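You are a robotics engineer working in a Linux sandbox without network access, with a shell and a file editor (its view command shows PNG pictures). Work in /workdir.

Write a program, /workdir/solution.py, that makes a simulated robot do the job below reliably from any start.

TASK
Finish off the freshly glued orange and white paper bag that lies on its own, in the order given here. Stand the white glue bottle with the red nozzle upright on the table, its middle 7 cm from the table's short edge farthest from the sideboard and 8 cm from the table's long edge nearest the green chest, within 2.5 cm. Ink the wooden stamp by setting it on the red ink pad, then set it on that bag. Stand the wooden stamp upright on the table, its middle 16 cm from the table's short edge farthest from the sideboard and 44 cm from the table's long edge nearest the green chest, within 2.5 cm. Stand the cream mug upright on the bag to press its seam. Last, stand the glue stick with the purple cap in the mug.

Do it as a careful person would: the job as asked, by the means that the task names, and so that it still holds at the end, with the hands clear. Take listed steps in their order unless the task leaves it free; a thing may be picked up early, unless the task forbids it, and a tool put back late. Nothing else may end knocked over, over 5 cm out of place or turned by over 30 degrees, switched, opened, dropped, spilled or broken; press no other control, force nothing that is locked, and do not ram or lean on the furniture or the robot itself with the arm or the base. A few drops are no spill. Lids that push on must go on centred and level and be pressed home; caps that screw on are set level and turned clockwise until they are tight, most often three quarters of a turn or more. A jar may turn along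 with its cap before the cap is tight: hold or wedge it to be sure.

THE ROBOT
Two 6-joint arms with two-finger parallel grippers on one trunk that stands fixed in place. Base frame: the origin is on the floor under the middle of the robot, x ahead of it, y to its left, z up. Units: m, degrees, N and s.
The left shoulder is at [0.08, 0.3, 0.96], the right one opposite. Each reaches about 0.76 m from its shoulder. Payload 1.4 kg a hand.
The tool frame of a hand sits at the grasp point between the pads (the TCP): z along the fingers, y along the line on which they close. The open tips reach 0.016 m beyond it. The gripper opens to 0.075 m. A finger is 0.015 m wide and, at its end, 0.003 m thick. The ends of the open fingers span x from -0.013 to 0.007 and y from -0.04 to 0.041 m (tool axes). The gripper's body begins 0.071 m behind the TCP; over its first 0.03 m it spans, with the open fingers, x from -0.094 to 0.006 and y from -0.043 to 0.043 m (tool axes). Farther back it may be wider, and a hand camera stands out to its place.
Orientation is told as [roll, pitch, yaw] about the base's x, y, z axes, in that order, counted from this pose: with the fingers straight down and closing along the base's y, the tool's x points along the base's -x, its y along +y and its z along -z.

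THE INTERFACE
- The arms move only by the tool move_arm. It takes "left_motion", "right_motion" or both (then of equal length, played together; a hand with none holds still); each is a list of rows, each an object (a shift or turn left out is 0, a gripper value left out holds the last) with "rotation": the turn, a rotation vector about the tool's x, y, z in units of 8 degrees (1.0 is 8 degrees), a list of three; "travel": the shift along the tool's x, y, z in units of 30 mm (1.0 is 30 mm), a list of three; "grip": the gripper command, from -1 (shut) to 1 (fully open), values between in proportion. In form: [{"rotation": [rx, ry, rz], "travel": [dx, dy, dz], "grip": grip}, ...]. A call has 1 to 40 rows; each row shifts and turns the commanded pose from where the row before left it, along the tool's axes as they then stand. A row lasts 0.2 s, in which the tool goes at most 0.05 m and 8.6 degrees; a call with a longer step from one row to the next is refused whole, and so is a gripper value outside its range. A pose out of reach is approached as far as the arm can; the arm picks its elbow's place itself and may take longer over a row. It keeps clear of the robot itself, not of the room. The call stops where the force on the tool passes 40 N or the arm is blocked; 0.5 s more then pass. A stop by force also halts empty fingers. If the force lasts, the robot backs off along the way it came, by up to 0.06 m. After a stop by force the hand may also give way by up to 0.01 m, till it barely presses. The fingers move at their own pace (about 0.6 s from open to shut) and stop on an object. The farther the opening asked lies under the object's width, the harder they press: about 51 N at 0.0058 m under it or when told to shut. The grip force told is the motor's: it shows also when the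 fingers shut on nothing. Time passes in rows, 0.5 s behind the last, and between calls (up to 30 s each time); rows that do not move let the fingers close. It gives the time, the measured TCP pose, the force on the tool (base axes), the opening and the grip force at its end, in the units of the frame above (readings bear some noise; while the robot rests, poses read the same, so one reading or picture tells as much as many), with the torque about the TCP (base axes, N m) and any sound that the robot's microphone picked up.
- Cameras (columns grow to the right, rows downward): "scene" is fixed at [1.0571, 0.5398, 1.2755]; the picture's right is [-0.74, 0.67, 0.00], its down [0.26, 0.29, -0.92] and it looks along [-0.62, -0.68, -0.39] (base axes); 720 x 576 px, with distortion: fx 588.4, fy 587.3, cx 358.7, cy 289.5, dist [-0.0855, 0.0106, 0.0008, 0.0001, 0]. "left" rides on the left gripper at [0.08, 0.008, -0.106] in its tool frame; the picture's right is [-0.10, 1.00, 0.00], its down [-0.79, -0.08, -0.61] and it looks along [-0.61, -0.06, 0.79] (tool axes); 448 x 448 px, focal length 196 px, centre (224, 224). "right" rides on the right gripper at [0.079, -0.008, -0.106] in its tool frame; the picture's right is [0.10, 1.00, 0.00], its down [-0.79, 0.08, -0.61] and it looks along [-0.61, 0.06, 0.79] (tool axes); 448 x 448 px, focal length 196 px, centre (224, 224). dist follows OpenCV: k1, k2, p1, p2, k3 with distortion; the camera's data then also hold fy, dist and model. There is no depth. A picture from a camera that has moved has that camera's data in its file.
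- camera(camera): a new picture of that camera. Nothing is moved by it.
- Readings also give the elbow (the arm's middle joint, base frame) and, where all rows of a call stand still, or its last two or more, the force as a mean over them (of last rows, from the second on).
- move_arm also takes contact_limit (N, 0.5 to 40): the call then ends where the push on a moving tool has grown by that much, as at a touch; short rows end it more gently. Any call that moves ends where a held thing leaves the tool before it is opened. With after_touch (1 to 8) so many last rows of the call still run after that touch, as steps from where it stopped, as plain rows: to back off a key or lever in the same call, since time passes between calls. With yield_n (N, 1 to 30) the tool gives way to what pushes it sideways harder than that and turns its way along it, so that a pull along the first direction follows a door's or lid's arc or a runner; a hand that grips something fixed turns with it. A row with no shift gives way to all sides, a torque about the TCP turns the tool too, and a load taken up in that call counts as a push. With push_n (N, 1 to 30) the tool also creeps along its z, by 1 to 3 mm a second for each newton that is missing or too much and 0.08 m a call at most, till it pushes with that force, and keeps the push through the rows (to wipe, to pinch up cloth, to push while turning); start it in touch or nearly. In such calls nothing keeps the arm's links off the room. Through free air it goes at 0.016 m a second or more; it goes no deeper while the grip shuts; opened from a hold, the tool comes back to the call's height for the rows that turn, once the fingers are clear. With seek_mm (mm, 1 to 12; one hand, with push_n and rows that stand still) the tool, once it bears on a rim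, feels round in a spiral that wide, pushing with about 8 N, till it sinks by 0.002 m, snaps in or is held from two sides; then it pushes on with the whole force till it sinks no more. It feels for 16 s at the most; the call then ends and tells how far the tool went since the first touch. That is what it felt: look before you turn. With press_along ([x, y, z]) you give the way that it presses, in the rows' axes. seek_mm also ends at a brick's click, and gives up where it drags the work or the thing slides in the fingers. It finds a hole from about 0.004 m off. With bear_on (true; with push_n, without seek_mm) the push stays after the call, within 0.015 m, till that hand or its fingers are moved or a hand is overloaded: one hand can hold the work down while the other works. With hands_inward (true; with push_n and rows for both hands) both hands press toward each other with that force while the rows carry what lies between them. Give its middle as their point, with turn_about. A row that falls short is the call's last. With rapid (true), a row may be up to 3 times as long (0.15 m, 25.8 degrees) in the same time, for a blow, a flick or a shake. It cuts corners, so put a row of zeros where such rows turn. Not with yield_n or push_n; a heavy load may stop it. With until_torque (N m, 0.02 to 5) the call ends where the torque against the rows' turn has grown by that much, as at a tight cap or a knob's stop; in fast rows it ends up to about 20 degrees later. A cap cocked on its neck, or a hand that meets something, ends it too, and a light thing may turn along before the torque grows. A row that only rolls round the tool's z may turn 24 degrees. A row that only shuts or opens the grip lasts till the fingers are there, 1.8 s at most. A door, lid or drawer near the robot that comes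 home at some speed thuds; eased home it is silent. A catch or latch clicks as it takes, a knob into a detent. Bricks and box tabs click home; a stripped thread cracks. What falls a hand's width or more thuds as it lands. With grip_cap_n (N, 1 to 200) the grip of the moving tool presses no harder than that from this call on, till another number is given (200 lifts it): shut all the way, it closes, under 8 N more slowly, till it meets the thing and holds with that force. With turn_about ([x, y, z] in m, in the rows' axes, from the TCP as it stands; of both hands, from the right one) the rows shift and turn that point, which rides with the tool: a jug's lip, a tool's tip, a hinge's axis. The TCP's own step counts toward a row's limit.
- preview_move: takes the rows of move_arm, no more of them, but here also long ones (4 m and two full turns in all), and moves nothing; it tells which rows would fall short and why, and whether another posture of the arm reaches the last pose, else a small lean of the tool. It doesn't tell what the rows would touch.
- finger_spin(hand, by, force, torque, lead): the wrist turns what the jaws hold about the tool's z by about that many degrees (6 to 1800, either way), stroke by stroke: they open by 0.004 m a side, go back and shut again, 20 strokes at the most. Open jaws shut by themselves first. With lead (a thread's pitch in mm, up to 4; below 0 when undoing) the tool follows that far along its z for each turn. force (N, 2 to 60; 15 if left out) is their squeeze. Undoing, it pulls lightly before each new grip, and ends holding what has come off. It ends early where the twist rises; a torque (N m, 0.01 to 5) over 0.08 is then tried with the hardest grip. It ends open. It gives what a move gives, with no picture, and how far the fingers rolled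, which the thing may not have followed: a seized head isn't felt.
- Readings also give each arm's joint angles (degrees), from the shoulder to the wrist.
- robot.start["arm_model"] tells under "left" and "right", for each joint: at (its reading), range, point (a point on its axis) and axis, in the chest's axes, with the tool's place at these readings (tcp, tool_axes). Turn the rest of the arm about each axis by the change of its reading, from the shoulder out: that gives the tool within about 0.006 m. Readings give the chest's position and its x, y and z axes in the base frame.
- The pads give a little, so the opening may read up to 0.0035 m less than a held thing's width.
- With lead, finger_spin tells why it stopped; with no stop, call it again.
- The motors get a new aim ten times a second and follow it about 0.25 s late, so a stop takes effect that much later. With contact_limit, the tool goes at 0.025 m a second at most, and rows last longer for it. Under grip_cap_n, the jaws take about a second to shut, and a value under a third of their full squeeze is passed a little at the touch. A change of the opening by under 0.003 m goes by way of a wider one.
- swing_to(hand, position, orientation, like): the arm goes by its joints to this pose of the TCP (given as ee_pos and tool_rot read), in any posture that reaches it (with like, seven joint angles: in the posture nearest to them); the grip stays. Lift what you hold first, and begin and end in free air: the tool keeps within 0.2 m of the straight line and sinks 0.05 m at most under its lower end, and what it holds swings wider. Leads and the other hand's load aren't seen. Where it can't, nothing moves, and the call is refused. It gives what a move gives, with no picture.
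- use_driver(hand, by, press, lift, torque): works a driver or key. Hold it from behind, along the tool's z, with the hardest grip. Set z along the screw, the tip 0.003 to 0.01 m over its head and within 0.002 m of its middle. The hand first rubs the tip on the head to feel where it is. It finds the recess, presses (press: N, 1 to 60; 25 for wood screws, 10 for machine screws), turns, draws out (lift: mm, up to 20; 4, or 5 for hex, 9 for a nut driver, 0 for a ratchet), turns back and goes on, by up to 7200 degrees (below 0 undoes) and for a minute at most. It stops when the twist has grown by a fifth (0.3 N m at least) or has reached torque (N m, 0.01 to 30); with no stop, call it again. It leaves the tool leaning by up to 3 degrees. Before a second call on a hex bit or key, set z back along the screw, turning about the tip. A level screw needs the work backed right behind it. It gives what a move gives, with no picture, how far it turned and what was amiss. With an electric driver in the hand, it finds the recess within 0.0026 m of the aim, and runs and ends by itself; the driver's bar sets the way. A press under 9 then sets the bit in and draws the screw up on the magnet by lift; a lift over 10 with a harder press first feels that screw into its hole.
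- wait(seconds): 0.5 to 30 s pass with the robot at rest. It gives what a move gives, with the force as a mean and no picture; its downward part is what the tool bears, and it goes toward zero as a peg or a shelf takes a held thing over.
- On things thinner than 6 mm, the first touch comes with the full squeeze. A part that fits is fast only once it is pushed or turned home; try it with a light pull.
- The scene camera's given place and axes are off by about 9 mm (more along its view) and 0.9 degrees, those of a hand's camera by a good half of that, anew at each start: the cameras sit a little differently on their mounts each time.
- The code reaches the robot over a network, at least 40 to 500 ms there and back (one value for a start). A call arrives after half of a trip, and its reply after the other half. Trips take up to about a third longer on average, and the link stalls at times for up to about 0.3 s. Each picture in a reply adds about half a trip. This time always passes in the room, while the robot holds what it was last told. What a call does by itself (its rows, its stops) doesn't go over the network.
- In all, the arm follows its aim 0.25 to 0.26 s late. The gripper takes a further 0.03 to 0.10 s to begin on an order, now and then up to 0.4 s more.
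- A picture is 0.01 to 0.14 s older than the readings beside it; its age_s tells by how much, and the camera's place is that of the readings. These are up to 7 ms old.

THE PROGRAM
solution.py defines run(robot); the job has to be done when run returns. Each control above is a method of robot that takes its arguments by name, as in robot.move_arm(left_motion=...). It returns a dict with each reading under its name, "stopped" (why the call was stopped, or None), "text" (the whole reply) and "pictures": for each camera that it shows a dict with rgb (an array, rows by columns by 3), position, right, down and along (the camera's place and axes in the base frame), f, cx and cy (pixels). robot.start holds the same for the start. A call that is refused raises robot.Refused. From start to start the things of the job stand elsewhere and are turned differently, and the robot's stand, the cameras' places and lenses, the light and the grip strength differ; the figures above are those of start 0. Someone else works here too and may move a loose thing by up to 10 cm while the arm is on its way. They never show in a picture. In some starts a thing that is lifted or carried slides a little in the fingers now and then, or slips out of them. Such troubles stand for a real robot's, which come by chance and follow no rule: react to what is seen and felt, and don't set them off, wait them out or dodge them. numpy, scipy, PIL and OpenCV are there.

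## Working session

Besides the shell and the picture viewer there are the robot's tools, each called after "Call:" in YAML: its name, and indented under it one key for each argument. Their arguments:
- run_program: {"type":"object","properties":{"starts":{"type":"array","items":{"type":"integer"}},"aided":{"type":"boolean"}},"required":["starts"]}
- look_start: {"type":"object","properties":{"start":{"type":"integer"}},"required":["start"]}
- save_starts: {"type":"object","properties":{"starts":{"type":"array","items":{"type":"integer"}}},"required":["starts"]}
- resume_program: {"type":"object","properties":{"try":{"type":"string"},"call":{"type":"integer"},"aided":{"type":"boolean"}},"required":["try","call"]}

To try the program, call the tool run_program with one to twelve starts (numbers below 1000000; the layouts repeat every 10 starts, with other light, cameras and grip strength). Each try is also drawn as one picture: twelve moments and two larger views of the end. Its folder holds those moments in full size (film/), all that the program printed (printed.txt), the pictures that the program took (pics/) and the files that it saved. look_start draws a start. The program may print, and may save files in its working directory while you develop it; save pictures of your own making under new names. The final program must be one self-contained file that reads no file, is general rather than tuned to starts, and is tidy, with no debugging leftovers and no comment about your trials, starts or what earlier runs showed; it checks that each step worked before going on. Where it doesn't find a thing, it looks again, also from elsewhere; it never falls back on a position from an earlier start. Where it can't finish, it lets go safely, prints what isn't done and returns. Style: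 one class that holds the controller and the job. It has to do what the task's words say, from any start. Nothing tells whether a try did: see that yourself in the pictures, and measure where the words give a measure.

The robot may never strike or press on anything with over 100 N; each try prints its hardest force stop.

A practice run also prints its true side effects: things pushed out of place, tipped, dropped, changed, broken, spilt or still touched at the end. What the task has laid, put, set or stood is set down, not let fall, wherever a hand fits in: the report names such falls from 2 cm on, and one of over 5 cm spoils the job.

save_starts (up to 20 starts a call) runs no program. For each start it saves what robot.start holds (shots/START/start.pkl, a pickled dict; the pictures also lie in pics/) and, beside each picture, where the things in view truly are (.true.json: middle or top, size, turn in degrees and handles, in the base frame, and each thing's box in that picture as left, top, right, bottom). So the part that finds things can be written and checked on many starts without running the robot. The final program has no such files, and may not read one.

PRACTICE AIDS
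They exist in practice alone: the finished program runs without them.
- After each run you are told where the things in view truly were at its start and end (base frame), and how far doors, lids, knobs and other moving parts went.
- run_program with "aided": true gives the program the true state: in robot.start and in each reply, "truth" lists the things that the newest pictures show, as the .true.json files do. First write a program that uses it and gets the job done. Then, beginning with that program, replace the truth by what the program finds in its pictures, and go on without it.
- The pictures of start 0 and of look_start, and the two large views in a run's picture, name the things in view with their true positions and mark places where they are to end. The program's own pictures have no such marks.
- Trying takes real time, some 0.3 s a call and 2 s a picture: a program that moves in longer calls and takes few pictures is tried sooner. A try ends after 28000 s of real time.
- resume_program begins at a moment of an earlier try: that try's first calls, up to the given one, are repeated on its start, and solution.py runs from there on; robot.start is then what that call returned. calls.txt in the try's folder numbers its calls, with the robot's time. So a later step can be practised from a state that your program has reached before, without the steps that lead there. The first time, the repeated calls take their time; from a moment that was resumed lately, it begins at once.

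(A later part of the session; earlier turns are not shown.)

Call:
run_program:
  starts: [110,101,103,105,106,109,118,114]
  aided: true

```text
start 110: the program ran to its end; ended at 340 s after 202 calls; force stops 0; side effects: none; picture: runs/008_start110/film.png
truly, at the start (base frame, m): glue bottle middle [0.403, -0.238, 0.765], turned -87.0 degrees; rubber stamp middle [0.71, 0.074, 0.789], turned 0.0 degrees; ink pad top [0.653, -0.023, 0.764], turned -90.0 degrees; folded bag blank middle [0.379, -0.047, 0.751], its own corners [[0.348, 0.037, 0.751], [0.345, -0.112, 0.751], [0.33, -0.125, 0.751], [0.334, 0.038, 0.751]], 49% lying open; mug middle [0.759, -0.274, 0.797], turned 8.0 degrees; glue stick middle [0.531, -0.273, 0.798], turned 109.0 degrees; pressed-flat bag blank middle [0.422, 0.299, 0.754], its own corners [[0.517, 0.281, 0.754], [0.398, 0.392, 0.754], [0.328, 0.317, 0.754], [0.447, 0.206, 0.754]], 100% lying open; printed sheet middle [0.425, 0.253, 0.753], its own corners [[0.326, 0.372, 0.753], [0.298, 0.164, 0.753], [0.524, 0.134, 0.752], [0.552, 0.343, 0.752]], 100% lying open; printed sheet middle [0.426, 0.252, 0.753], its own corners [[0.326, 0.371, 0.753], [0.3, 0.162, 0.753], [0.526, 0.134, 0.753], [0.552, 0.343, 0.753]], 100% lying open; printed sheet middle [0.43, 0.256, 0.752], its own corners [[0.333, 0.377, 0.752], [0.302, 0.169, 0.752], [0.527, 0.136, 0.752], [0.558, 0.343, 0.751]], 100% lying open; printed sheet middle [0.428, 0.251, 0.752], its own corners [[0.327, 0.369, 0.752], [0.303, 0.16, 0.752], [0.529, 0.134, 0.752], [0.553, 0.343, 0.752]], 100% lying open; printed sheet middle [0.43, 0.248, 0.751], its own corners [[0.332, 0.368, 0.751], [0.303, 0.16, 0.751], [0.528, 0.129, 0.751], [0.558,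 0.336, 0.751]], 100% lying open; printed sheet middle [0.419, 0.244, 0.75], its own corners [[0.314, 0.358, 0.75], [0.297, 0.149, 0.75], [0.524, 0.131, 0.75], [0.541, 0.34, 0.75]], 100% lying open; plain sheet middle [0.413, 0.433, 0.808], its own corners [[0.288, 0.411, 0.797], [0.477, 0.322, 0.811], [0.539, 0.455, 0.799], [0.349, 0.544, 0.812]], 100% lying open; pressed-flat bag blank middle [0.47, 0.206, 0.761], its own corners [[0.374, 0.213, 0.763], [0.505, 0.117, 0.762], [0.566, 0.199, 0.757], [0.435, 0.296, 0.758]], 100% lying open; drink sachet middle [0.491, 0.414, 0.798], turned -91.0 degrees
truly, at the end (base frame, m): glue bottle middle [0.374, -0.24, 0.799], turned -180.0 degrees; rubber stamp middle [0.734, -0.147, 0.789], turned -66.0 degrees; ink pad top [0.653, -0.023, 0.764], turned -90.0 degrees; folded bag blank middle [0.383, -0.042, 0.75], its own corners [[0.353, 0.042, 0.751], [0.349, -0.107, 0.751], [0.333, -0.12, 0.751], [0.339, 0.043, 0.751]], 51% lying open; mug middle [0.396, -0.022, 0.798], turned 68.0 degrees; glue stick middle [0.391, -0.039, 0.806], turned 107.0 degrees; plain sheet middle [0.413, 0.433, 0.808], its own corners [[0.288, 0.411, 0.797], [0.477, 0.322, 0.811], [0.539, 0.455, 0.799], [0.349, 0.544, 0.812]], 100% lying open; glue nozzle middle [0.373, -0.24, 0.868], turned to 0.0 degrees (shut 0.0, open 180.0); glue cap middle [0.374, -0.24, 0.849], turned -180.0 degrees; drink sachet middle [0.491, 0.414, 0.798], turned -91.0 degrees; drink sachet middle [0.49, 0.412, 0.789], turned -94.0 degrees; drink sachet middle [0.489, 0.414, 0.781], turned -88.0 degrees; drink sachet middle [0.488, 0.412, 0.773], turned -91.0 degrees; drink sachet middle [0.487, 0.414, 0.764], turned -94.0 degrees; wooden bowl middle [0.51, 0.502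, 0.781], turned -90.0 degrees; pressed-flat bag blank middle [0.422, 0.299, 0.754], its own corners [[0.517, 0.281, 0.754], [0.398, 0.392, 0.754], [0.328, 0.317, 0.754], [0.447, 0.206, 0.754]], 100% lying open
truly, parts that move: glue nozzle turns from 0 (shut) to 180 (open) degrees: -0 at the start, -0 to -0 on the way, 0 at the end
calls 203 real 1143

start 101: the program ran to its end; ended at 327 s after 191 calls; force stops 0; side effects: none; picture: runs/008_start101/film.png
truly, at the start (base frame, m): glue bottle middle [0.488, 0.082, 0.765], turned -42.0 degrees; rubber stamp middle [0.513, 0.534, 0.789], turned 45.0 degrees; ink pad top [0.513, 0.411, 0.764], turned -45.0 degrees; folded bag blank middle [0.337, 0.199, 0.751], its own corners [[0.255, 0.237, 0.751], [0.358, 0.13, 0.751], [0.357, 0.109, 0.751], [0.245, 0.228, 0.751]], 49% lying open; mug middle [0.691, 0.244, 0.797], turned -50.0 degrees; glue stick middle [0.568, 0.128, 0.798], turned -155.0 degrees; pressed-flat bag blank middle [0.225, 0.359, 0.754], its own corners [[0.219, 0.262, 0.752], [0.314, 0.394, 0.754], [0.231, 0.455, 0.754], [0.135, 0.323, 0.755]], 100% lying open; pressed-flat bag blank middle [0.225, 0.358, 0.753], its own corners [[0.222, 0.262, 0.751], [0.314, 0.396, 0.753], [0.229, 0.455, 0.754], [0.137, 0.32, 0.754]], 100% lying open; pressed-flat bag blank middle [0.232, 0.392, 0.757], its own corners [[0.191, 0.305, 0.757], [0.329, 0.392, 0.756], [0.274, 0.479, 0.754], [0.136, 0.392, 0.756]], 100% lying open; pressed-flat bag blank middle [0.241, 0.391, 0.755], its own corners [[0.233, 0.295, 0.753], [0.33, 0.426, 0.754], [0.248, 0.487, 0.754], [0.151, 0.357, 0.756]], 100% lying open; pressed-flat bag blank middle [0.262, 0.442, 0.768], its own corners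 [[0.174, 0.402, 0.77], [0.335, 0.38, 0.768], [0.349, 0.481, 0.763], [0.188, 0.504, 0.766]], 100% lying open; top blank of the fanned pile middle [0.267, 0.443, 0.769], its own corners [[0.179, 0.426, 0.771], [0.325, 0.399, 0.769], [0.336, 0.382, 0.77], [0.176, 0.412, 0.772]], 52% lying open; pressed-flat bag blank middle [0.229, 0.421, 0.759], its own corners [[0.16, 0.353, 0.76], [0.32, 0.387, 0.759], [0.298, 0.488, 0.755], [0.139, 0.454, 0.756]], 100% lying open; pressed-flat bag blank middle [0.231, 0.42, 0.758], its own corners [[0.165, 0.349, 0.759], [0.323, 0.39, 0.758], [0.297, 0.49, 0.754], [0.139, 0.449, 0.755]], 100% lying open; pressed-flat bag blank middle [0.226, 0.423, 0.76], its own corners [[0.155, 0.358, 0.761], [0.315, 0.387, 0.761], [0.297, 0.488, 0.756], [0.137, 0.459, 0.757]], 100% lying open; pressed-flat bag blank middle [0.226, 0.428, 0.761], its own corners [[0.148, 0.37, 0.762], [0.311, 0.382, 0.762], [0.303, 0.485, 0.757], [0.141, 0.473, 0.757]], 100% lying open
truly, at the end (base frame, m): glue bottle middle [0.465, 0.054, 0.799], turned -1.0 degrees; rubber stamp middle [0.654, 0.376, 0.789], turned -31.0 degrees; ink pad top [0.513, 0.411, 0.764], turned -45.0 degrees; folded bag blank middle [0.338, 0.199, 0.75], its own corners [[0.257, 0.238, 0.751], [0.359, 0.13, 0.751], [0.358, 0.109, 0.751], [0.247, 0.228, 0.751]], 50% lying open; mug middle [0.359, 0.198, 0.798], turned -27.0 degrees; glue stick middle [0.343, 0.207, 0.806], turned 176.0 degrees; pressed-flat bag blank middle [0.27, 0.471, 0.765], its own corners [[0.184, 0.426, 0.769], [0.347, 0.412, 0.765], [0.356, 0.515, 0.759], [0.193, 0.529, 0.764]], 100% lying open; top blank of the fanned pile middle [0.267, 0.443, 0.769], its own corners [[0.179, 0.426, 0.771], [0.325,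 0.399, 0.769], [0.336, 0.382, 0.77], [0.176, 0.412, 0.772]], 52% lying open; pressed-flat bag blank middle [0.262, 0.442, 0.768], its own corners [[0.174, 0.402, 0.77], [0.335, 0.38, 0.768], [0.349, 0.481, 0.763], [0.188, 0.504, 0.766]], 100% lying open; pressed-flat bag blank middle [0.287, 0.484, 0.762], its own corners [[0.21, 0.426, 0.767], [0.373, 0.439, 0.76], [0.364, 0.542, 0.755], [0.202, 0.529, 0.761]], 100% lying open; pressed-flat bag blank middle [0.251, 0.442, 0.764], its own corners [[0.171, 0.388, 0.766], [0.334, 0.393, 0.764], [0.331, 0.496, 0.758], [0.168, 0.491, 0.762]], 100% lying open; pressed-flat bag blank middle [0.237, 0.438, 0.763], its own corners [[0.158, 0.383, 0.764], [0.321, 0.39, 0.764], [0.317, 0.492, 0.758], [0.154, 0.486, 0.76]], 100% lying open; pressed-flat bag blank middle [0.222, 0.443, 0.761], its own corners [[0.149, 0.38, 0.763], [0.31, 0.404, 0.762], [0.294, 0.506, 0.757], [0.133, 0.481, 0.758]], 100% lying open; pressed-flat bag blank middle [0.226, 0.428, 0.761], its own corners [[0.148, 0.37, 0.762], [0.311, 0.382, 0.762], [0.303, 0.485, 0.757], [0.141, 0.473, 0.757]], 100% lying open; pressed-flat bag blank middle [0.226, 0.423, 0.76], its own corners [[0.155, 0.358, 0.761], [0.315, 0.387, 0.761], [0.297, 0.488, 0.756], [0.137, 0.459, 0.757]], 100% lying open; pressed-flat bag blank middle [0.229, 0.421, 0.759], its own corners [[0.16, 0.353, 0.76], [0.32, 0.387, 0.759], [0.298, 0.488, 0.755], [0.139, 0.454, 0.756]], 100% lying open
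truly, parts that move: glue nozzle turns from 0 (shut) to 180 (open) degrees: -0 at the start, -0 to -0 on the way, 0 at the end
calls 192 real 1084

start 103: the program ran to its end; ended at 538 s after 301 calls; force stops 0; side effects: none; picture: runs/008_start103/film.png
truly, at the start (base frame, m): glue bottle middle [0.353, -0.288, 0.765], turned -87.0 degrees; rubber stamp middle [0.6, 0.02, 0.789], turned 0.0 degrees; ink pad top [0.603, -0.073, 0.764], turned -90.0 degrees; folded bag blank middle [0.329, -0.097, 0.751], its own corners [[0.298, -0.013, 0.751], [0.295, -0.162, 0.751], [0.28, -0.175, 0.751], [0.284, -0.012, 0.751]], 49% lying open; mug middle [0.595, -0.314, 0.797], turned 85.0 degrees; glue stick middle [0.451, -0.341, 0.798], turned -92.0 degrees; plain sheet middle [0.363, 0.383, 0.808], its own corners [[0.238, 0.361, 0.797], [0.427, 0.272, 0.811], [0.489, 0.405, 0.799], [0.299, 0.494, 0.812]], 100% lying open; drink sachet middle [0.441, 0.364, 0.798], turned -91.0 degrees; drink sachet middle [0.44, 0.362, 0.789], turned -94.0 degrees; drink sachet middle [0.439, 0.364, 0.781], turned -88.0 degrees; drink sachet middle [0.438, 0.362, 0.773], turned -91.0 degrees; pressed-flat bag blank middle [0.372, 0.249, 0.754], its own corners [[0.467, 0.231, 0.754], [0.348, 0.343, 0.754], [0.277, 0.267, 0.754], [0.397, 0.156, 0.754]], 100% lying open; drink sachet middle [0.437, 0.364, 0.764], turned -94.0 degrees; glue cap middle [0.304, -0.29, 0.765], turned -87.0 degrees; jar lid middle [0.503, -0.269, 0.775], turned 59.0 degrees; glue nozzle middle [0.285, -0.292, 0.765], turned to -0.0 degrees (shut 0.0, open 180.0)
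truly, at the end (base frame, m): glue bottle middle [0.325, -0.289, 0.799], turned 167.0 degrees; rubber stamp middle [0.685, -0.197, 0.789], turned -100.0 degrees; ink pad top [0.603, -0.072, 0.764], turned -90.0 degrees; folded bag blank middle [0.333, -0.101, 0.75], its own corners [[0.299, -0.019, 0.751], [0.303, -0.168, 0.751], [0.288, -0.182, 0.751], [0.285, -0.019, 0.751]], 51% lying open; mug middle [0.339, -0.082, 0.798], turned 98.0 degrees; glue stick middle [0.344, -0.102, 0.806], turned -17.0 degrees; plain sheet middle [0.363, 0.383, 0.808], its own corners [[0.238, 0.361, 0.797], [0.427, 0.272, 0.811], [0.489, 0.405, 0.799], [0.299, 0.494, 0.812]], 100% lying open; glue nozzle middle [0.325, -0.289, 0.868], turned to 0.0 degrees (shut 0.0, open 180.0); cracker pack middle [0.378, 0.455, 0.777], turned -15.0 degrees; glue cap middle [0.325, -0.289, 0.849], turned 167.0 degrees; wafer pack middle [0.452, 0.47, 0.77], turned -25.0 degrees; drink sachet middle [0.441, 0.364, 0.798], turned -91.0 degrees; drink sachet middle [0.44, 0.362, 0.789], turned -94.0 degrees; wooden stick middle [0.512, 0.529, 0.82], turned -22.0 degrees; wooden bowl middle [0.46, 0.452, 0.781], turned -90.0 degrees; drink sachet middle [0.439, 0.364, 0.781], turned -88.0 degrees
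truly, parts that move: glue nozzle turns from 0 (shut) to 180 (open) degrees: -0 at the start, -0 to -0 on the way, 0 at the end
calls 302 real 1677

start 105: the program ran to its end; ended at 352 s after 217 calls; force stops 0; side effects: none; picture: runs/008_start105/film.png
truly, at the start (base frame, m): glue bottle middle [0.353, -0.188, 0.765], turned -87.0 degrees; rubber stamp middle [0.629, 0.111, 0.789], turned 0.0 degrees; ink pad top [0.603, 0.027, 0.764], turned -90.0 degrees; folded bag blank middle [0.329, 0.003, 0.751], its own corners [[0.298, 0.087, 0.751], [0.295, -0.062, 0.751], [0.28, -0.075, 0.751], [0.284, 0.088, 0.751]], 49% lying open; mug middle [0.639, -0.21, 0.797], turned -78.0 degrees; glue stick middle [0.503, -0.225, 0.798], turned -139.0 degrees; printed sheet middle [0.376, 0.302, 0.753], its own corners [[0.276, 0.421, 0.753], [0.25, 0.212, 0.753], [0.476, 0.184, 0.753], [0.502, 0.393, 0.753]], 100% lying open; printed sheet middle [0.375, 0.304, 0.753], its own corners [[0.276, 0.422, 0.753], [0.248, 0.214, 0.753], [0.474, 0.185, 0.752], [0.502, 0.393, 0.752]], 100% lying open; pressed-flat bag blank middle [0.42, 0.256, 0.761], its own corners [[0.324, 0.263, 0.763], [0.455, 0.167, 0.762], [0.516, 0.25, 0.757], [0.385, 0.346, 0.758]], 100% lying open; printed sheet middle [0.378, 0.301, 0.752], its own corners [[0.277, 0.419, 0.752], [0.253, 0.21, 0.752], [0.479, 0.184, 0.752], [0.503, 0.393, 0.752]], 100% lying open; printed sheet middle [0.38, 0.306, 0.752], its own corners [[0.283, 0.427, 0.752], [0.252, 0.22, 0.752], [0.477, 0.186, 0.752], [0.508, 0.393, 0.751]], 100% lying open; printed sheet middle [0.38, 0.298, 0.751], its own corners [[0.282, 0.418, 0.751], [0.252, 0.21, 0.751], [0.478, 0.179, 0.751], [0.508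, 0.387, 0.751]], 100% lying open; printed sheet middle [0.369, 0.294, 0.75], its own corners [[0.264, 0.408, 0.75], [0.247, 0.199, 0.75], [0.474, 0.181, 0.75], [0.491, 0.39, 0.75]], 100% lying open; pressed-flat bag blank middle [0.412, 0.243, 0.761], its own corners [[0.317, 0.257, 0.762], [0.44, 0.15, 0.762], [0.507, 0.228, 0.757], [0.384, 0.335, 0.757]], 100% lying open; pressed-flat bag blank middle [0.428, 0.242, 0.763], its own corners [[0.333, 0.259, 0.764], [0.452, 0.149, 0.764], [0.522, 0.224, 0.758], [0.403, 0.335, 0.76]], 100% lying open; pressed-flat bag blank middle [0.409, 0.239, 0.76], its own corners [[0.313, 0.243, 0.761], [0.447, 0.151, 0.761], [0.505, 0.235, 0.756], [0.371, 0.328, 0.757]], 100% lying open
truly, at the end (base frame, m): glue bottle middle [0.323, -0.19, 0.799], turned -180.0 degrees; rubber stamp middle [0.686, -0.093, 0.789], turned -180.0 degrees; ink pad top [0.603, 0.027, 0.764], turned -90.0 degrees; folded bag blank middle [0.33, 0.001, 0.75], its own corners [[0.299, 0.085, 0.751], [0.296, -0.064, 0.751], [0.28, -0.077, 0.751], [0.285, 0.086, 0.751]], 49% lying open; mug middle [0.351, -0.01, 0.798], turned -59.0 degrees; glue stick middle [0.341, 0.004, 0.806], turned -80.0 degrees; plain sheet middle [0.363, 0.483, 0.808], its own corners [[0.238, 0.461, 0.797], [0.427, 0.372, 0.811], [0.489, 0.505, 0.799], [0.299, 0.594, 0.812]], 100% lying open; drink sachet middle [0.44, 0.462, 0.789], turned -94.0 degrees; drink sachet middle [0.439, 0.464, 0.781], turned -88.0 degrees; drink sachet middle [0.438, 0.462, 0.773], turned -91.0 degrees; wooden bowl middle [0.46, 0.552, 0.781], turned -90.0 degrees; pressed-flat bag blank middle [0.372, 0.349, 0.754], its own corners [[0.467, 0.331, 0.754], [0.348, 0.443, 0.754], [0.277, 0.367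, 0.754], [0.397, 0.256, 0.754]], 100% lying open; glue nozzle middle [0.323, -0.19, 0.868], turned to 0.0 degrees (shut 0.0, open 180.0); glue cap middle [0.323, -0.19, 0.849], turned -180.0 degrees; printed sheet middle [0.375, 0.304, 0.753], its own corners [[0.276, 0.422, 0.753], [0.248, 0.214, 0.753], [0.474, 0.185, 0.752], [0.502, 0.393, 0.752]], 100% lying open; printed sheet middle [0.376, 0.302, 0.753], its own corners [[0.276, 0.421, 0.753], [0.25, 0.212, 0.753], [0.476, 0.184, 0.753], [0.502, 0.393, 0.753]], 100% lying open
truly, parts that move: glue nozzle turns from 0 (shut) to 180 (open) degrees: -0 at the start, -0 to -0 on the way, 0 at the end
calls 218 real 1202

start 106: the program ran to its end; ended at 599 s after 335 calls; force stops 0; side effects: none; picture: runs/008_start106/film.png
truly, at the start (base frame, m): glue bottle middle [0.353, -0.238, 0.765], turned -87.0 degrees; rubber stamp middle [0.66, 0.063, 0.789], turned 0.0 degrees; ink pad top [0.603, -0.023, 0.764], turned -90.0 degrees; folded bag blank middle [0.329, -0.047, 0.751], its own corners [[0.298, 0.037, 0.751], [0.295, -0.112, 0.751], [0.28, -0.125, 0.751], [0.284, 0.038, 0.751]], 49% lying open; mug middle [0.726, -0.254, 0.797], turned -40.0 degrees; glue stick middle [0.496, -0.281, 0.798], turned -143.0 degrees; pressed-flat bag blank middle [0.372, 0.299, 0.754], its own corners [[0.467, 0.281, 0.754], [0.348, 0.393, 0.754], [0.277, 0.317, 0.754], [0.397, 0.206, 0.754]], 100% lying open; printed sheet middle [0.38, 0.256, 0.752], its own corners [[0.283, 0.377, 0.752], [0.252, 0.17, 0.752], [0.477, 0.136, 0.752], [0.508, 0.343, 0.751]], 100% lying open; printed sheet middle [0.376, 0.252, 0.753], its own corners [[0.276, 0.371, 0.753], [0.25, 0.162, 0.753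], [0.476, 0.134, 0.753], [0.502, 0.343, 0.753]], 100% lying open; printed sheet middle [0.375, 0.254, 0.753], its own corners [[0.276, 0.372, 0.753], [0.248, 0.164, 0.753], [0.474, 0.135, 0.752], [0.502, 0.343, 0.752]], 100% lying open; printed sheet middle [0.378, 0.251, 0.752], its own corners [[0.277, 0.369, 0.752], [0.253, 0.16, 0.752], [0.479, 0.134, 0.752], [0.503, 0.343, 0.752]], 100% lying open; printed sheet middle [0.38, 0.248, 0.751], its own corners [[0.282, 0.368, 0.751], [0.252, 0.16, 0.751], [0.478, 0.129, 0.751], [0.508, 0.337, 0.751]], 100% lying open; printed sheet middle [0.369, 0.244, 0.75], its own corners [[0.264, 0.358, 0.75], [0.247, 0.149, 0.75], [0.474, 0.131, 0.75], [0.491, 0.34, 0.75]], 100% lying open; drink sachet middle [0.441, 0.414, 0.798], turned -91.0 degrees; drink sachet middle [0.44, 0.412, 0.789], turned -94.0 degrees; pressed-flat bag blank middle [0.42, 0.206, 0.761], its own corners [[0.324, 0.213, 0.763], [0.455, 0.117, 0.762], [0.516, 0.2, 0.757], [0.385, 0.296, 0.758]], 100% lying open
truly, at the end (base frame, m): glue bottle middle [0.323, -0.24, 0.799], turned 166.0 degrees; rubber stamp middle [0.682, -0.155, 0.789], turned 12.0 degrees; ink pad top [0.603, -0.022, 0.764], turned -90.0 degrees; folded bag blank middle [0.337, -0.049, 0.75], its own corners [[0.306, 0.035, 0.751], [0.303, -0.114, 0.751], [0.288, -0.127, 0.751], [0.292, 0.036, 0.751]], 48% lying open; mug middle [0.351, -0.026, 0.798], turned 61.0 degrees; glue stick middle [0.343, -0.044, 0.806], turned -77.0 degrees; plain sheet middle [0.363, 0.433, 0.808], its own corners [[0.238, 0.411, 0.797], [0.427, 0.322, 0.811], [0.489, 0.455, 0.799], [0.299, 0.544, 0.812]], 100% lying open; drink sachet middle [0.441, 0.414, 0.798], turned -91.0 degrees; drink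 sachet middle [0.44, 0.412, 0.789], turned -94.0 degrees; drink sachet middle [0.439, 0.414, 0.781], turned -88.0 degrees; glue nozzle middle [0.323, -0.24, 0.868], turned to 0.0 degrees (shut 0.0, open 180.0); drink sachet middle [0.438, 0.412, 0.773], turned -91.0 degrees; wooden bowl middle [0.46, 0.502, 0.781], turned -90.0 degrees; drink sachet middle [0.437, 0.414, 0.764], turned -94.0 degrees; glue cap middle [0.323, -0.24, 0.849], turned 166.0 degrees; pressed-flat bag blank middle [0.372, 0.299, 0.754], its own corners [[0.467, 0.281, 0.754], [0.348, 0.393, 0.754], [0.277, 0.317, 0.754], [0.397, 0.206, 0.754]], 100% lying open
truly, parts that move: glue nozzle turns from 0 (shut) to 180 (open) degrees: -0 at the start, -0 to -0 on the way, 0 at the end
calls 336 real 1889

start 109: the program ran to its end; ended at 308 s after 190 calls; force stops 0; side effects: none; picture: runs/008_start109/film.png
truly, at the start (base frame, m): glue bottle middle [0.353, -0.238, 0.765], turned -87.0 degrees; work table top [0.674, 0.458, 0.75], turned -90.0 degrees; rubber stamp middle [0.706, 0.068, 0.789], turned 0.0 degrees; ink pad top [0.603, -0.023, 0.764], turned -90.0 degrees; folded bag blank middle [0.329, -0.047, 0.751], its own corners [[0.298, 0.037, 0.751], [0.295, -0.112, 0.751], [0.28, -0.125, 0.751], [0.284, 0.038, 0.751]], 49% lying open; mug middle [0.661, -0.263, 0.797], turned -80.0 degrees; glue stick middle [0.581, -0.257, 0.798], turned -176.0 degrees; plain sheet middle [0.363, 0.433, 0.808], its own corners [[0.238, 0.411, 0.797], [0.427, 0.322, 0.811], [0.489, 0.455, 0.799], [0.299, 0.544, 0.812]], 100% lying open; glue nozzle middle [0.285, -0.242, 0.765], turned to -0.0 degrees (shut 0.0, open 180.0); glue cap middle [0.304, -0.24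, 0.765], turned -87.0 degrees; pressed-flat bag blank middle [0.372, 0.299, 0.754], its own corners [[0.467, 0.281, 0.754], [0.348, 0.392, 0.754], [0.278, 0.317, 0.754], [0.397, 0.206, 0.754]], 100% lying open; printed sheet middle [0.376, 0.252, 0.753], its own corners [[0.276, 0.371, 0.753], [0.25, 0.162, 0.753], [0.476, 0.134, 0.753], [0.502, 0.343, 0.753]], 100% lying open; printed sheet middle [0.375, 0.253, 0.753], its own corners [[0.276, 0.372, 0.753], [0.248, 0.164, 0.753], [0.474, 0.134, 0.752], [0.502, 0.343, 0.752]], 100% lying open; drink sachet middle [0.441, 0.414, 0.798], turned -91.0 degrees; printed sheet middle [0.38, 0.256, 0.752], its own corners [[0.283, 0.377, 0.752], [0.252, 0.169, 0.752], [0.477, 0.136, 0.752], [0.508, 0.343, 0.751]], 100% lying open; printed sheet middle [0.369, 0.244, 0.75], its own corners [[0.264, 0.358, 0.75], [0.247, 0.149, 0.75], [0.474, 0.131, 0.75], [0.491, 0.34, 0.75]], 100% lying open
truly, at the end (base frame, m): glue bottle middle [0.322, -0.24, 0.799], turned 179.0 degrees; work table top [0.674, 0.458, 0.75], turned -90.0 degrees; rubber stamp middle [0.686, -0.157, 0.789], turned -105.0 degrees; ink pad top [0.603, -0.023, 0.764], turned -90.0 degrees; folded bag blank middle [0.328, -0.046, 0.75], its own corners [[0.297, 0.038, 0.751], [0.294, -0.111, 0.751], [0.279, -0.125, 0.751], [0.283, 0.038, 0.751]], 49% lying open; mug middle [0.345, -0.058, 0.798], turned -61.0 degrees; glue stick middle [0.338, -0.048, 0.806], turned -112.0 degrees; plain sheet middle [0.363, 0.433, 0.808], its own corners [[0.238, 0.411, 0.797], [0.427, 0.322, 0.811], [0.489, 0.455, 0.799], [0.299, 0.544, 0.812]], 100% lying open; cracker pack middle [0.378, 0.505, 0.777], turned -15.0 degrees; drink sachet middle [0.441, 0.414,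 0.798], turned -91.0 degrees; drink sachet middle [0.44, 0.412, 0.789], turned -94.0 degrees; drink sachet middle [0.439, 0.414, 0.781], turned -88.0 degrees; glue nozzle middle [0.322, -0.24, 0.868], turned to 0.0 degrees (shut 0.0, open 180.0); wafer pack middle [0.452, 0.52, 0.77], turned -25.0 degrees; drink sachet middle [0.438, 0.412, 0.773], turned -91.0 degrees; wooden bowl middle [0.46, 0.502, 0.781], turned -90.0 degrees
truly, parts that move: glue nozzle turns from 0 (shut) to 180 (open) degrees: -0 at the start, -0 to -0 on the way, 0 at the end
calls 191 real 1115

start 118: the program ran to its end; ended at 514 s after 280 calls; force stops 0; side effects: none; picture: runs/008_start118/film.png
truly, at the start (base frame, m): glue bottle middle [0.303, -0.238, 0.765], turned -87.0 degrees; rubber stamp middle [0.547, 0.072, 0.789], turned 0.0 degrees; ink pad top [0.553, -0.023, 0.764], turned -90.0 degrees; folded bag blank middle [0.279, -0.047, 0.751], its own corners [[0.248, 0.037, 0.751], [0.245, -0.112, 0.751], [0.23, -0.125, 0.751], [0.234, 0.038, 0.751]], 49% lying open; mug middle [0.614, -0.266, 0.797], turned -94.0 degrees; glue stick middle [0.396, -0.237, 0.798], turned -138.0 degrees; drink sachet middle [0.391, 0.414, 0.798], turned -91.0 degrees; jar lid middle [0.453, -0.219, 0.775], turned 59.0 degrees; drink sachet middle [0.39, 0.412, 0.789], turned -94.0 degrees; pressed-flat bag blank middle [0.322, 0.299, 0.754], its own corners [[0.417, 0.281, 0.754], [0.298, 0.393, 0.754], [0.227, 0.317, 0.754], [0.347, 0.206, 0.754]], 100% lying open; drink sachet middle [0.389, 0.414, 0.781], turned -88.0 degrees; printed sheet middle [0.33, 0.256, 0.752], its own corners [[0.233, 0.377, 0.752], [0.202, 0.17, 0.752], [0.427, 0.136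, 0.752], [0.458, 0.343, 0.751]], 100% lying open; pressed-flat bag blank middle [0.37, 0.206, 0.761], its own corners [[0.274, 0.213, 0.763], [0.405, 0.117, 0.762], [0.466, 0.2, 0.757], [0.335, 0.296, 0.758]], 100% lying open; balm jar middle [0.453, -0.219, 0.764], turned 59.0 degrees; printed sheet middle [0.326, 0.252, 0.753], its own corners [[0.226, 0.371, 0.753], [0.2, 0.162, 0.753], [0.426, 0.134, 0.753], [0.452, 0.343, 0.753]], 100% lying open; printed sheet middle [0.328, 0.251, 0.752], its own corners [[0.227, 0.369, 0.752], [0.203, 0.16, 0.752], [0.429, 0.134, 0.752], [0.453, 0.343, 0.752]], 100% lying open
truly, at the end (base frame, m): glue bottle middle [0.274, -0.246, 0.799], turned 164.0 degrees; rubber stamp middle [0.629, -0.154, 0.789], turned -164.0 degrees; ink pad top [0.553, -0.023, 0.764], turned -90.0 degrees; folded bag blank middle [0.282, -0.04, 0.75], its own corners [[0.248, 0.043, 0.751], [0.252, -0.106, 0.751], [0.237, -0.12, 0.751], [0.234, 0.043, 0.751]], 52% lying open; mug middle [0.294, -0.048, 0.798], turned -29.0 degrees; glue stick middle [0.28, -0.036, 0.806], turned -114.0 degrees; plain sheet middle [0.313, 0.433, 0.808], its own corners [[0.188, 0.411, 0.797], [0.377, 0.322, 0.811], [0.439, 0.455, 0.799], [0.249, 0.544, 0.812]], 100% lying open; drink sachet middle [0.391, 0.414, 0.798], turned -91.0 degrees; drink sachet middle [0.39, 0.412, 0.789], turned -94.0 degrees; drink sachet middle [0.389, 0.414, 0.781], turned -88.0 degrees; wooden bowl middle [0.41, 0.502, 0.781], turned -90.0 degrees; glue nozzle middle [0.274, -0.246, 0.868], turned to 0.0 degrees (shut 0.0, open 180.0); glue cap middle [0.274, -0.246, 0.849], turned 164.0 degrees; pressed-flat bag blank middle [0.322, 0.299, 0.754], its own corners [[0.417,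 0.281, 0.754], [0.298, 0.393, 0.754], [0.227, 0.317, 0.754], [0.347, 0.206, 0.754]], 100% lying open; printed sheet middle [0.33, 0.256, 0.752], its own corners [[0.233, 0.377, 0.752], [0.202, 0.17, 0.752], [0.427, 0.136, 0.752], [0.458, 0.343, 0.751]], 100% lying open; printed sheet middle [0.325, 0.254, 0.753], its own corners [[0.226, 0.372, 0.753], [0.198, 0.164, 0.753], [0.424, 0.135, 0.752], [0.452, 0.343, 0.752]], 100% lying open
truly, parts that move: glue nozzle turns from 0 (shut) to 180 (open) degrees: -0 at the start, -0 to -0 on the way, 0 at the end
calls 281 real 1719

start 114: the program ran to its end; ended at 435 s after 245 calls; force stops 0; side effects: none; picture: runs/008_start114/film.png
truly, at the start (base frame, m): glue bottle middle [0.403, -0.288, 0.765], turned -87.0 degrees; rubber stamp middle [0.675, 0.018, 0.789], turned 0.0 degrees; ink pad top [0.653, -0.073, 0.764], turned -90.0 degrees; folded bag blank middle [0.379, -0.097, 0.751], its own corners [[0.348, -0.013, 0.751], [0.345, -0.162, 0.751], [0.33, -0.175, 0.751], [0.334, -0.012, 0.751]], 49% lying open; mug middle [0.753, -0.319, 0.797], turned 19.0 degrees; glue stick middle [0.488, -0.274, 0.798], turned 10.0 degrees; plain sheet middle [0.413, 0.383, 0.808], its own corners [[0.288, 0.361, 0.797], [0.477, 0.272, 0.811], [0.539, 0.405, 0.799], [0.349, 0.494, 0.812]], 100% lying open; glue nozzle middle [0.335, -0.292, 0.765], turned to -0.0 degrees (shut 0.0, open 180.0); glue cap middle [0.354, -0.29, 0.765], turned -87.0 degrees; pressed-flat bag blank middle [0.422, 0.249, 0.754], its own corners [[0.517, 0.231, 0.754], [0.398, 0.342, 0.754], [0.328, 0.267, 0.754], [0.447, 0.156, 0.754]], 100% lying open; drink sachet middle [0.491, 0.364, 0.798], turned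 -91.0 degrees; printed sheet middle [0.425, 0.203, 0.753], its own corners [[0.326, 0.322, 0.753], [0.298, 0.114, 0.753], [0.524, 0.084, 0.752], [0.552, 0.293, 0.752]], 100% lying open; printed sheet middle [0.426, 0.202, 0.753], its own corners [[0.326, 0.321, 0.753], [0.3, 0.112, 0.753], [0.526, 0.084, 0.753], [0.552, 0.293, 0.753]], 100% lying open; printed sheet middle [0.43, 0.206, 0.752], its own corners [[0.333, 0.327, 0.752], [0.302, 0.119, 0.752], [0.527, 0.086, 0.752], [0.558, 0.293, 0.751]], 100% lying open; printed sheet middle [0.419, 0.194, 0.75], its own corners [[0.314, 0.308, 0.75], [0.297, 0.099, 0.75], [0.524, 0.081, 0.75], [0.541, 0.29, 0.75]], 100% lying open; cracker pack middle [0.428, 0.455, 0.777], turned -15.0 degrees
truly, at the end (base frame, m): glue bottle middle [0.371, -0.286, 0.799], turned 165.0 degrees; rubber stamp middle [0.729, -0.199, 0.789], turned -160.0 degrees; ink pad top [0.653, -0.073, 0.764], turned -90.0 degrees; folded bag blank middle [0.384, -0.095, 0.75], its own corners [[0.352, -0.011, 0.751], [0.352, -0.16, 0.751], [0.337, -0.174, 0.751], [0.338, -0.011, 0.751]], 51% lying open; mug middle [0.383, -0.071, 0.798], turned 107.0 degrees; glue stick middle [0.391, -0.096, 0.806], turned 50.0 degrees; glue nozzle middle [0.37, -0.286, 0.868], turned to 0.0 degrees (shut 0.0, open 180.0); glue cap middle [0.371, -0.286, 0.849], turned 165.0 degrees; plain sheet middle [0.413, 0.383, 0.808], its own corners [[0.288, 0.361, 0.797], [0.477, 0.272, 0.811], [0.539, 0.405, 0.799], [0.349, 0.494, 0.812]], 100% lying open; wooden bowl middle [0.51, 0.452, 0.781], turned -90.0 degrees; wooden stick middle [0.562, 0.529, 0.82], turned -22.0 degrees; open bag blank middle [0.419, 0.738, 0.751], its own corners [[0.31, 0.819, 0.759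], [0.342, 0.646, 0.759], [0.532, 0.664, 0.75], [0.527, 0.827, 0.75]], 100% lying open; pressed-flat bag blank middle [0.422, 0.249, 0.754], its own corners [[0.517, 0.231, 0.754], [0.398, 0.342, 0.754], [0.328, 0.267, 0.754], [0.447, 0.156, 0.754]], 100% lying open; fruit bread pack middle [0.581, 0.523, 0.78], turned 45.0 degrees; cake pack middle [0.589, 0.403, 0.781], turned -30.0 degrees; jar lid middle [0.553, -0.269, 0.775], turned 59.0 degrees
truly, parts that move: glue nozzle turns from 0 (shut) to 180 (open) degrees: -0 at the start, -0 to -0 on the way, 0 at the end
calls 246 real 1381
```

```bash
cd /workdir && export OMP_NUM_THREADS=1 OPENBLAS_NUM_THREADS=1 && timeout 300 python dev/rep.py all 008
```

```text
##### 008_start101
  ok [-1 -3]t0 [ 1 -3]t0 [0 6]t0 [-3 1]t0 [4 8]t0 [1 0]t0
190 find glue stick looks7 | err[ 7 -7 5] tilt 0/0 foot0.757
   calls 192 real 1084
##### 008_start103
  ok [5 1]t0
69 MISSING mug [.54]
69 line_up FALSE
  ok [7 2]t0 [ 9 17]t0
132 carry NONE
136 line_up FALSE
146 put_aside
148 == d the stamp at its place False off[-223 -87]t0
  ok [5 3]t0 [9 0]t0
209 STOP right stopped in row 3 (right hand): the held thing left the tool; the commanded  F[0.5, 0.0, -0.1]
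210 move False x2 [ 0 0 -3] [-0.   0.3 -0. ]
212 pick_up FALSE
215   search glue stick 0.83 was [.83] d[ 2 -3 -40]
215 find glue stick looks3 | err[ 6 -3 1] tilt 0/0 foot0.75
215 == he glue stick in the mug False off[ 109 -243]t0
  ok [ 5 -1]t0
247   search glue stick 0.64 was [.12] d[-36 -3  7]
247 find glue stick looks3 | err[-7 -4 6] tilt 27/0 foot0.757
252 still_fits FALSE
252 pick_up FALSE
252 == he glue stick in the mug False off[ 5 -1]t0
256 MISSING glue stick [.46]
256 pick_up FALSE
262   search glue stick 0.77 was [.72] d[36 -9 -7]
262 find glue stick looks6 | err[ 8 -4 5] tilt 0/0 foot0.757
262 == he glue stick in the mug False off[ 5 -1]t0
  ok [ 2 -1]t0
300 find glue stick looks7 | err[ 8 -4 5] tilt 0/0 foot0.757
   calls 302 real 1677
##### 008_start105
  ok [3 0]t0 [5 2]t0 [7 0]t0 [6 7]t0 [10 5]t0
170 still_fits FALSE
170 pick_up FALSE
170 == he glue stick in the mug False off[ 163 -231]t0
192 line_up FALSE
  ok [ 0 -2]t0
216 find glue stick looks7 | err[ 9 -7 5] tilt 0/0 foot0.757
   calls 218 real 1202
##### 008_start106
  ok [3 0]t0 [ 5 -3]t0 [ 3 17]t0 [ 2 -5]t0 [4 6]t0
175 MISSING mug [.6]
175 line_up FALSE
184 carry NONE
188 MISSING bag [.84]
188 line_up FALSE
203 put_aside
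205 == he glue stick in the mug False off[ 107 -200]t0
225 MISSING mug [.51]
225 line_up FALSE
  ok [ 8 -3]t0
248   search glue stick 0.55 was [.55] d[ 22 -52  3]
248 find glue stick looks3 | err[ 19 -3 -43] tilt 90/0 foot0.757
248 PLAN NONE
262 find glue stick looks14 | err[-7 18 7] tilt 26/0 foot0.757
265 find mug looks3 | err[-1 5 0] tilt 0/0 foot0.75
265 == he glue stick in the mug False off[ 8 -3]t0
265 PLAN NONE
282 find glue stick looks17 | err[-3 1 2] tilt 0/0 foot0.757
285 find mug looks3 | err[ 7 -11  1] tilt 0/0 foot0.75
285 == he glue stick in the mug False off[ 8 -3]t0
305 line_up FALSE
309 line_up FALSE
325 TRUE MOVE glue stick [ 0 -5 -36] tilt 0
  ok [ 1 -1]t0
334 find glue stick looks6 | err[-2 0 2] tilt 0/0 foot0.757
   calls 336 real 1889
##### 008_start109
  ok [2 0]t0 [ 4 -7]t0 [9 6]t0 [ 6 -7]t0 [8 5]t0
152 still_fits FALSE
152 pick_up FALSE
152 == he glue stick in the mug False off[ 245 -216]t0
  ok [ 2 -7]t0
189 find glue stick looks6 | err[-5 1 5] tilt 0/0 foot0.757
   calls 191 real 1115
##### 008_start110
  ok [4 0]t0 [ 2 -5]t0 [ 9 13]t0 [4 3]t0 [6 2]t0
177 line_up FALSE
  ok [2 1]t0
201 find glue stick looks7 | err[-6 -3 5] tilt 0/0 foot0.757
   calls 203 real 1143
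##### 008_start114
  ok [1 4]t0 [7 7]t0 [13 2]t0 [-1 1]t0 [3 6]t0 [2 3]t0
185 find glue stick looks3 | err[ 44 -70 -42] tilt 90/0 foot0.757
189 find mug looks4 | err[ 0 -9 1] tilt 0/0 foot0.75
189 PLAN NONE
196   search glue stick 0.77 was [.68] d[-76 93 -4]
196 find glue stick looks7 | err[ 0 -14  3] tilt 0/0 foot0.757
200 find mug looks4 | err[ 0 -10  2] tilt 0/0 foot0.75
200 == he glue stick in the mug False off[2 3]t0
218 line_up FALSE
  ok [ 2 -7]t0
241 find glue stick looks6 | err[ 0 -13  4] tilt 0/0 foot0.757
244 find mug looks3 | err[ 0 -10  3] tilt 0/0 foot0.75
   calls 246 real 1381
##### 008_start118
20 PLAN glue stick right c0.5 lean8>8 ASIDE t40
44 == glue bottle at its place False off[33 2]t90
44 PLAN glue bottle right c2.4 lean16>15 ASIDE t3
68 == glue bottle at its place False off[60 38]t90
  ok [ 4 -6]t0 [6 1]t0 [9 6]t0 [-1 -4]t0
196 move False x2 [4 6 5] [ 1.  -0.9  0.2]
196 line_up FALSE
  ok [-5 1]t0
214 still_fits FALSE
214 pick_up FALSE
214 == he glue stick in the mug False off[99 94]t0
223 still_fits FALSE
224 pick_up FALSE
224 == he glue stick in the mug False off[99 94]t0
233 still_fits FALSE
234 pick_up FALSE
234 == he glue stick in the mug False off[99 94]t0
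255 line_up FALSE
  ok [3 3]t0
279 find glue stick looks6 | err[-8 1 5] tilt 0/0 foot0.757
   calls 281 real 1719
```

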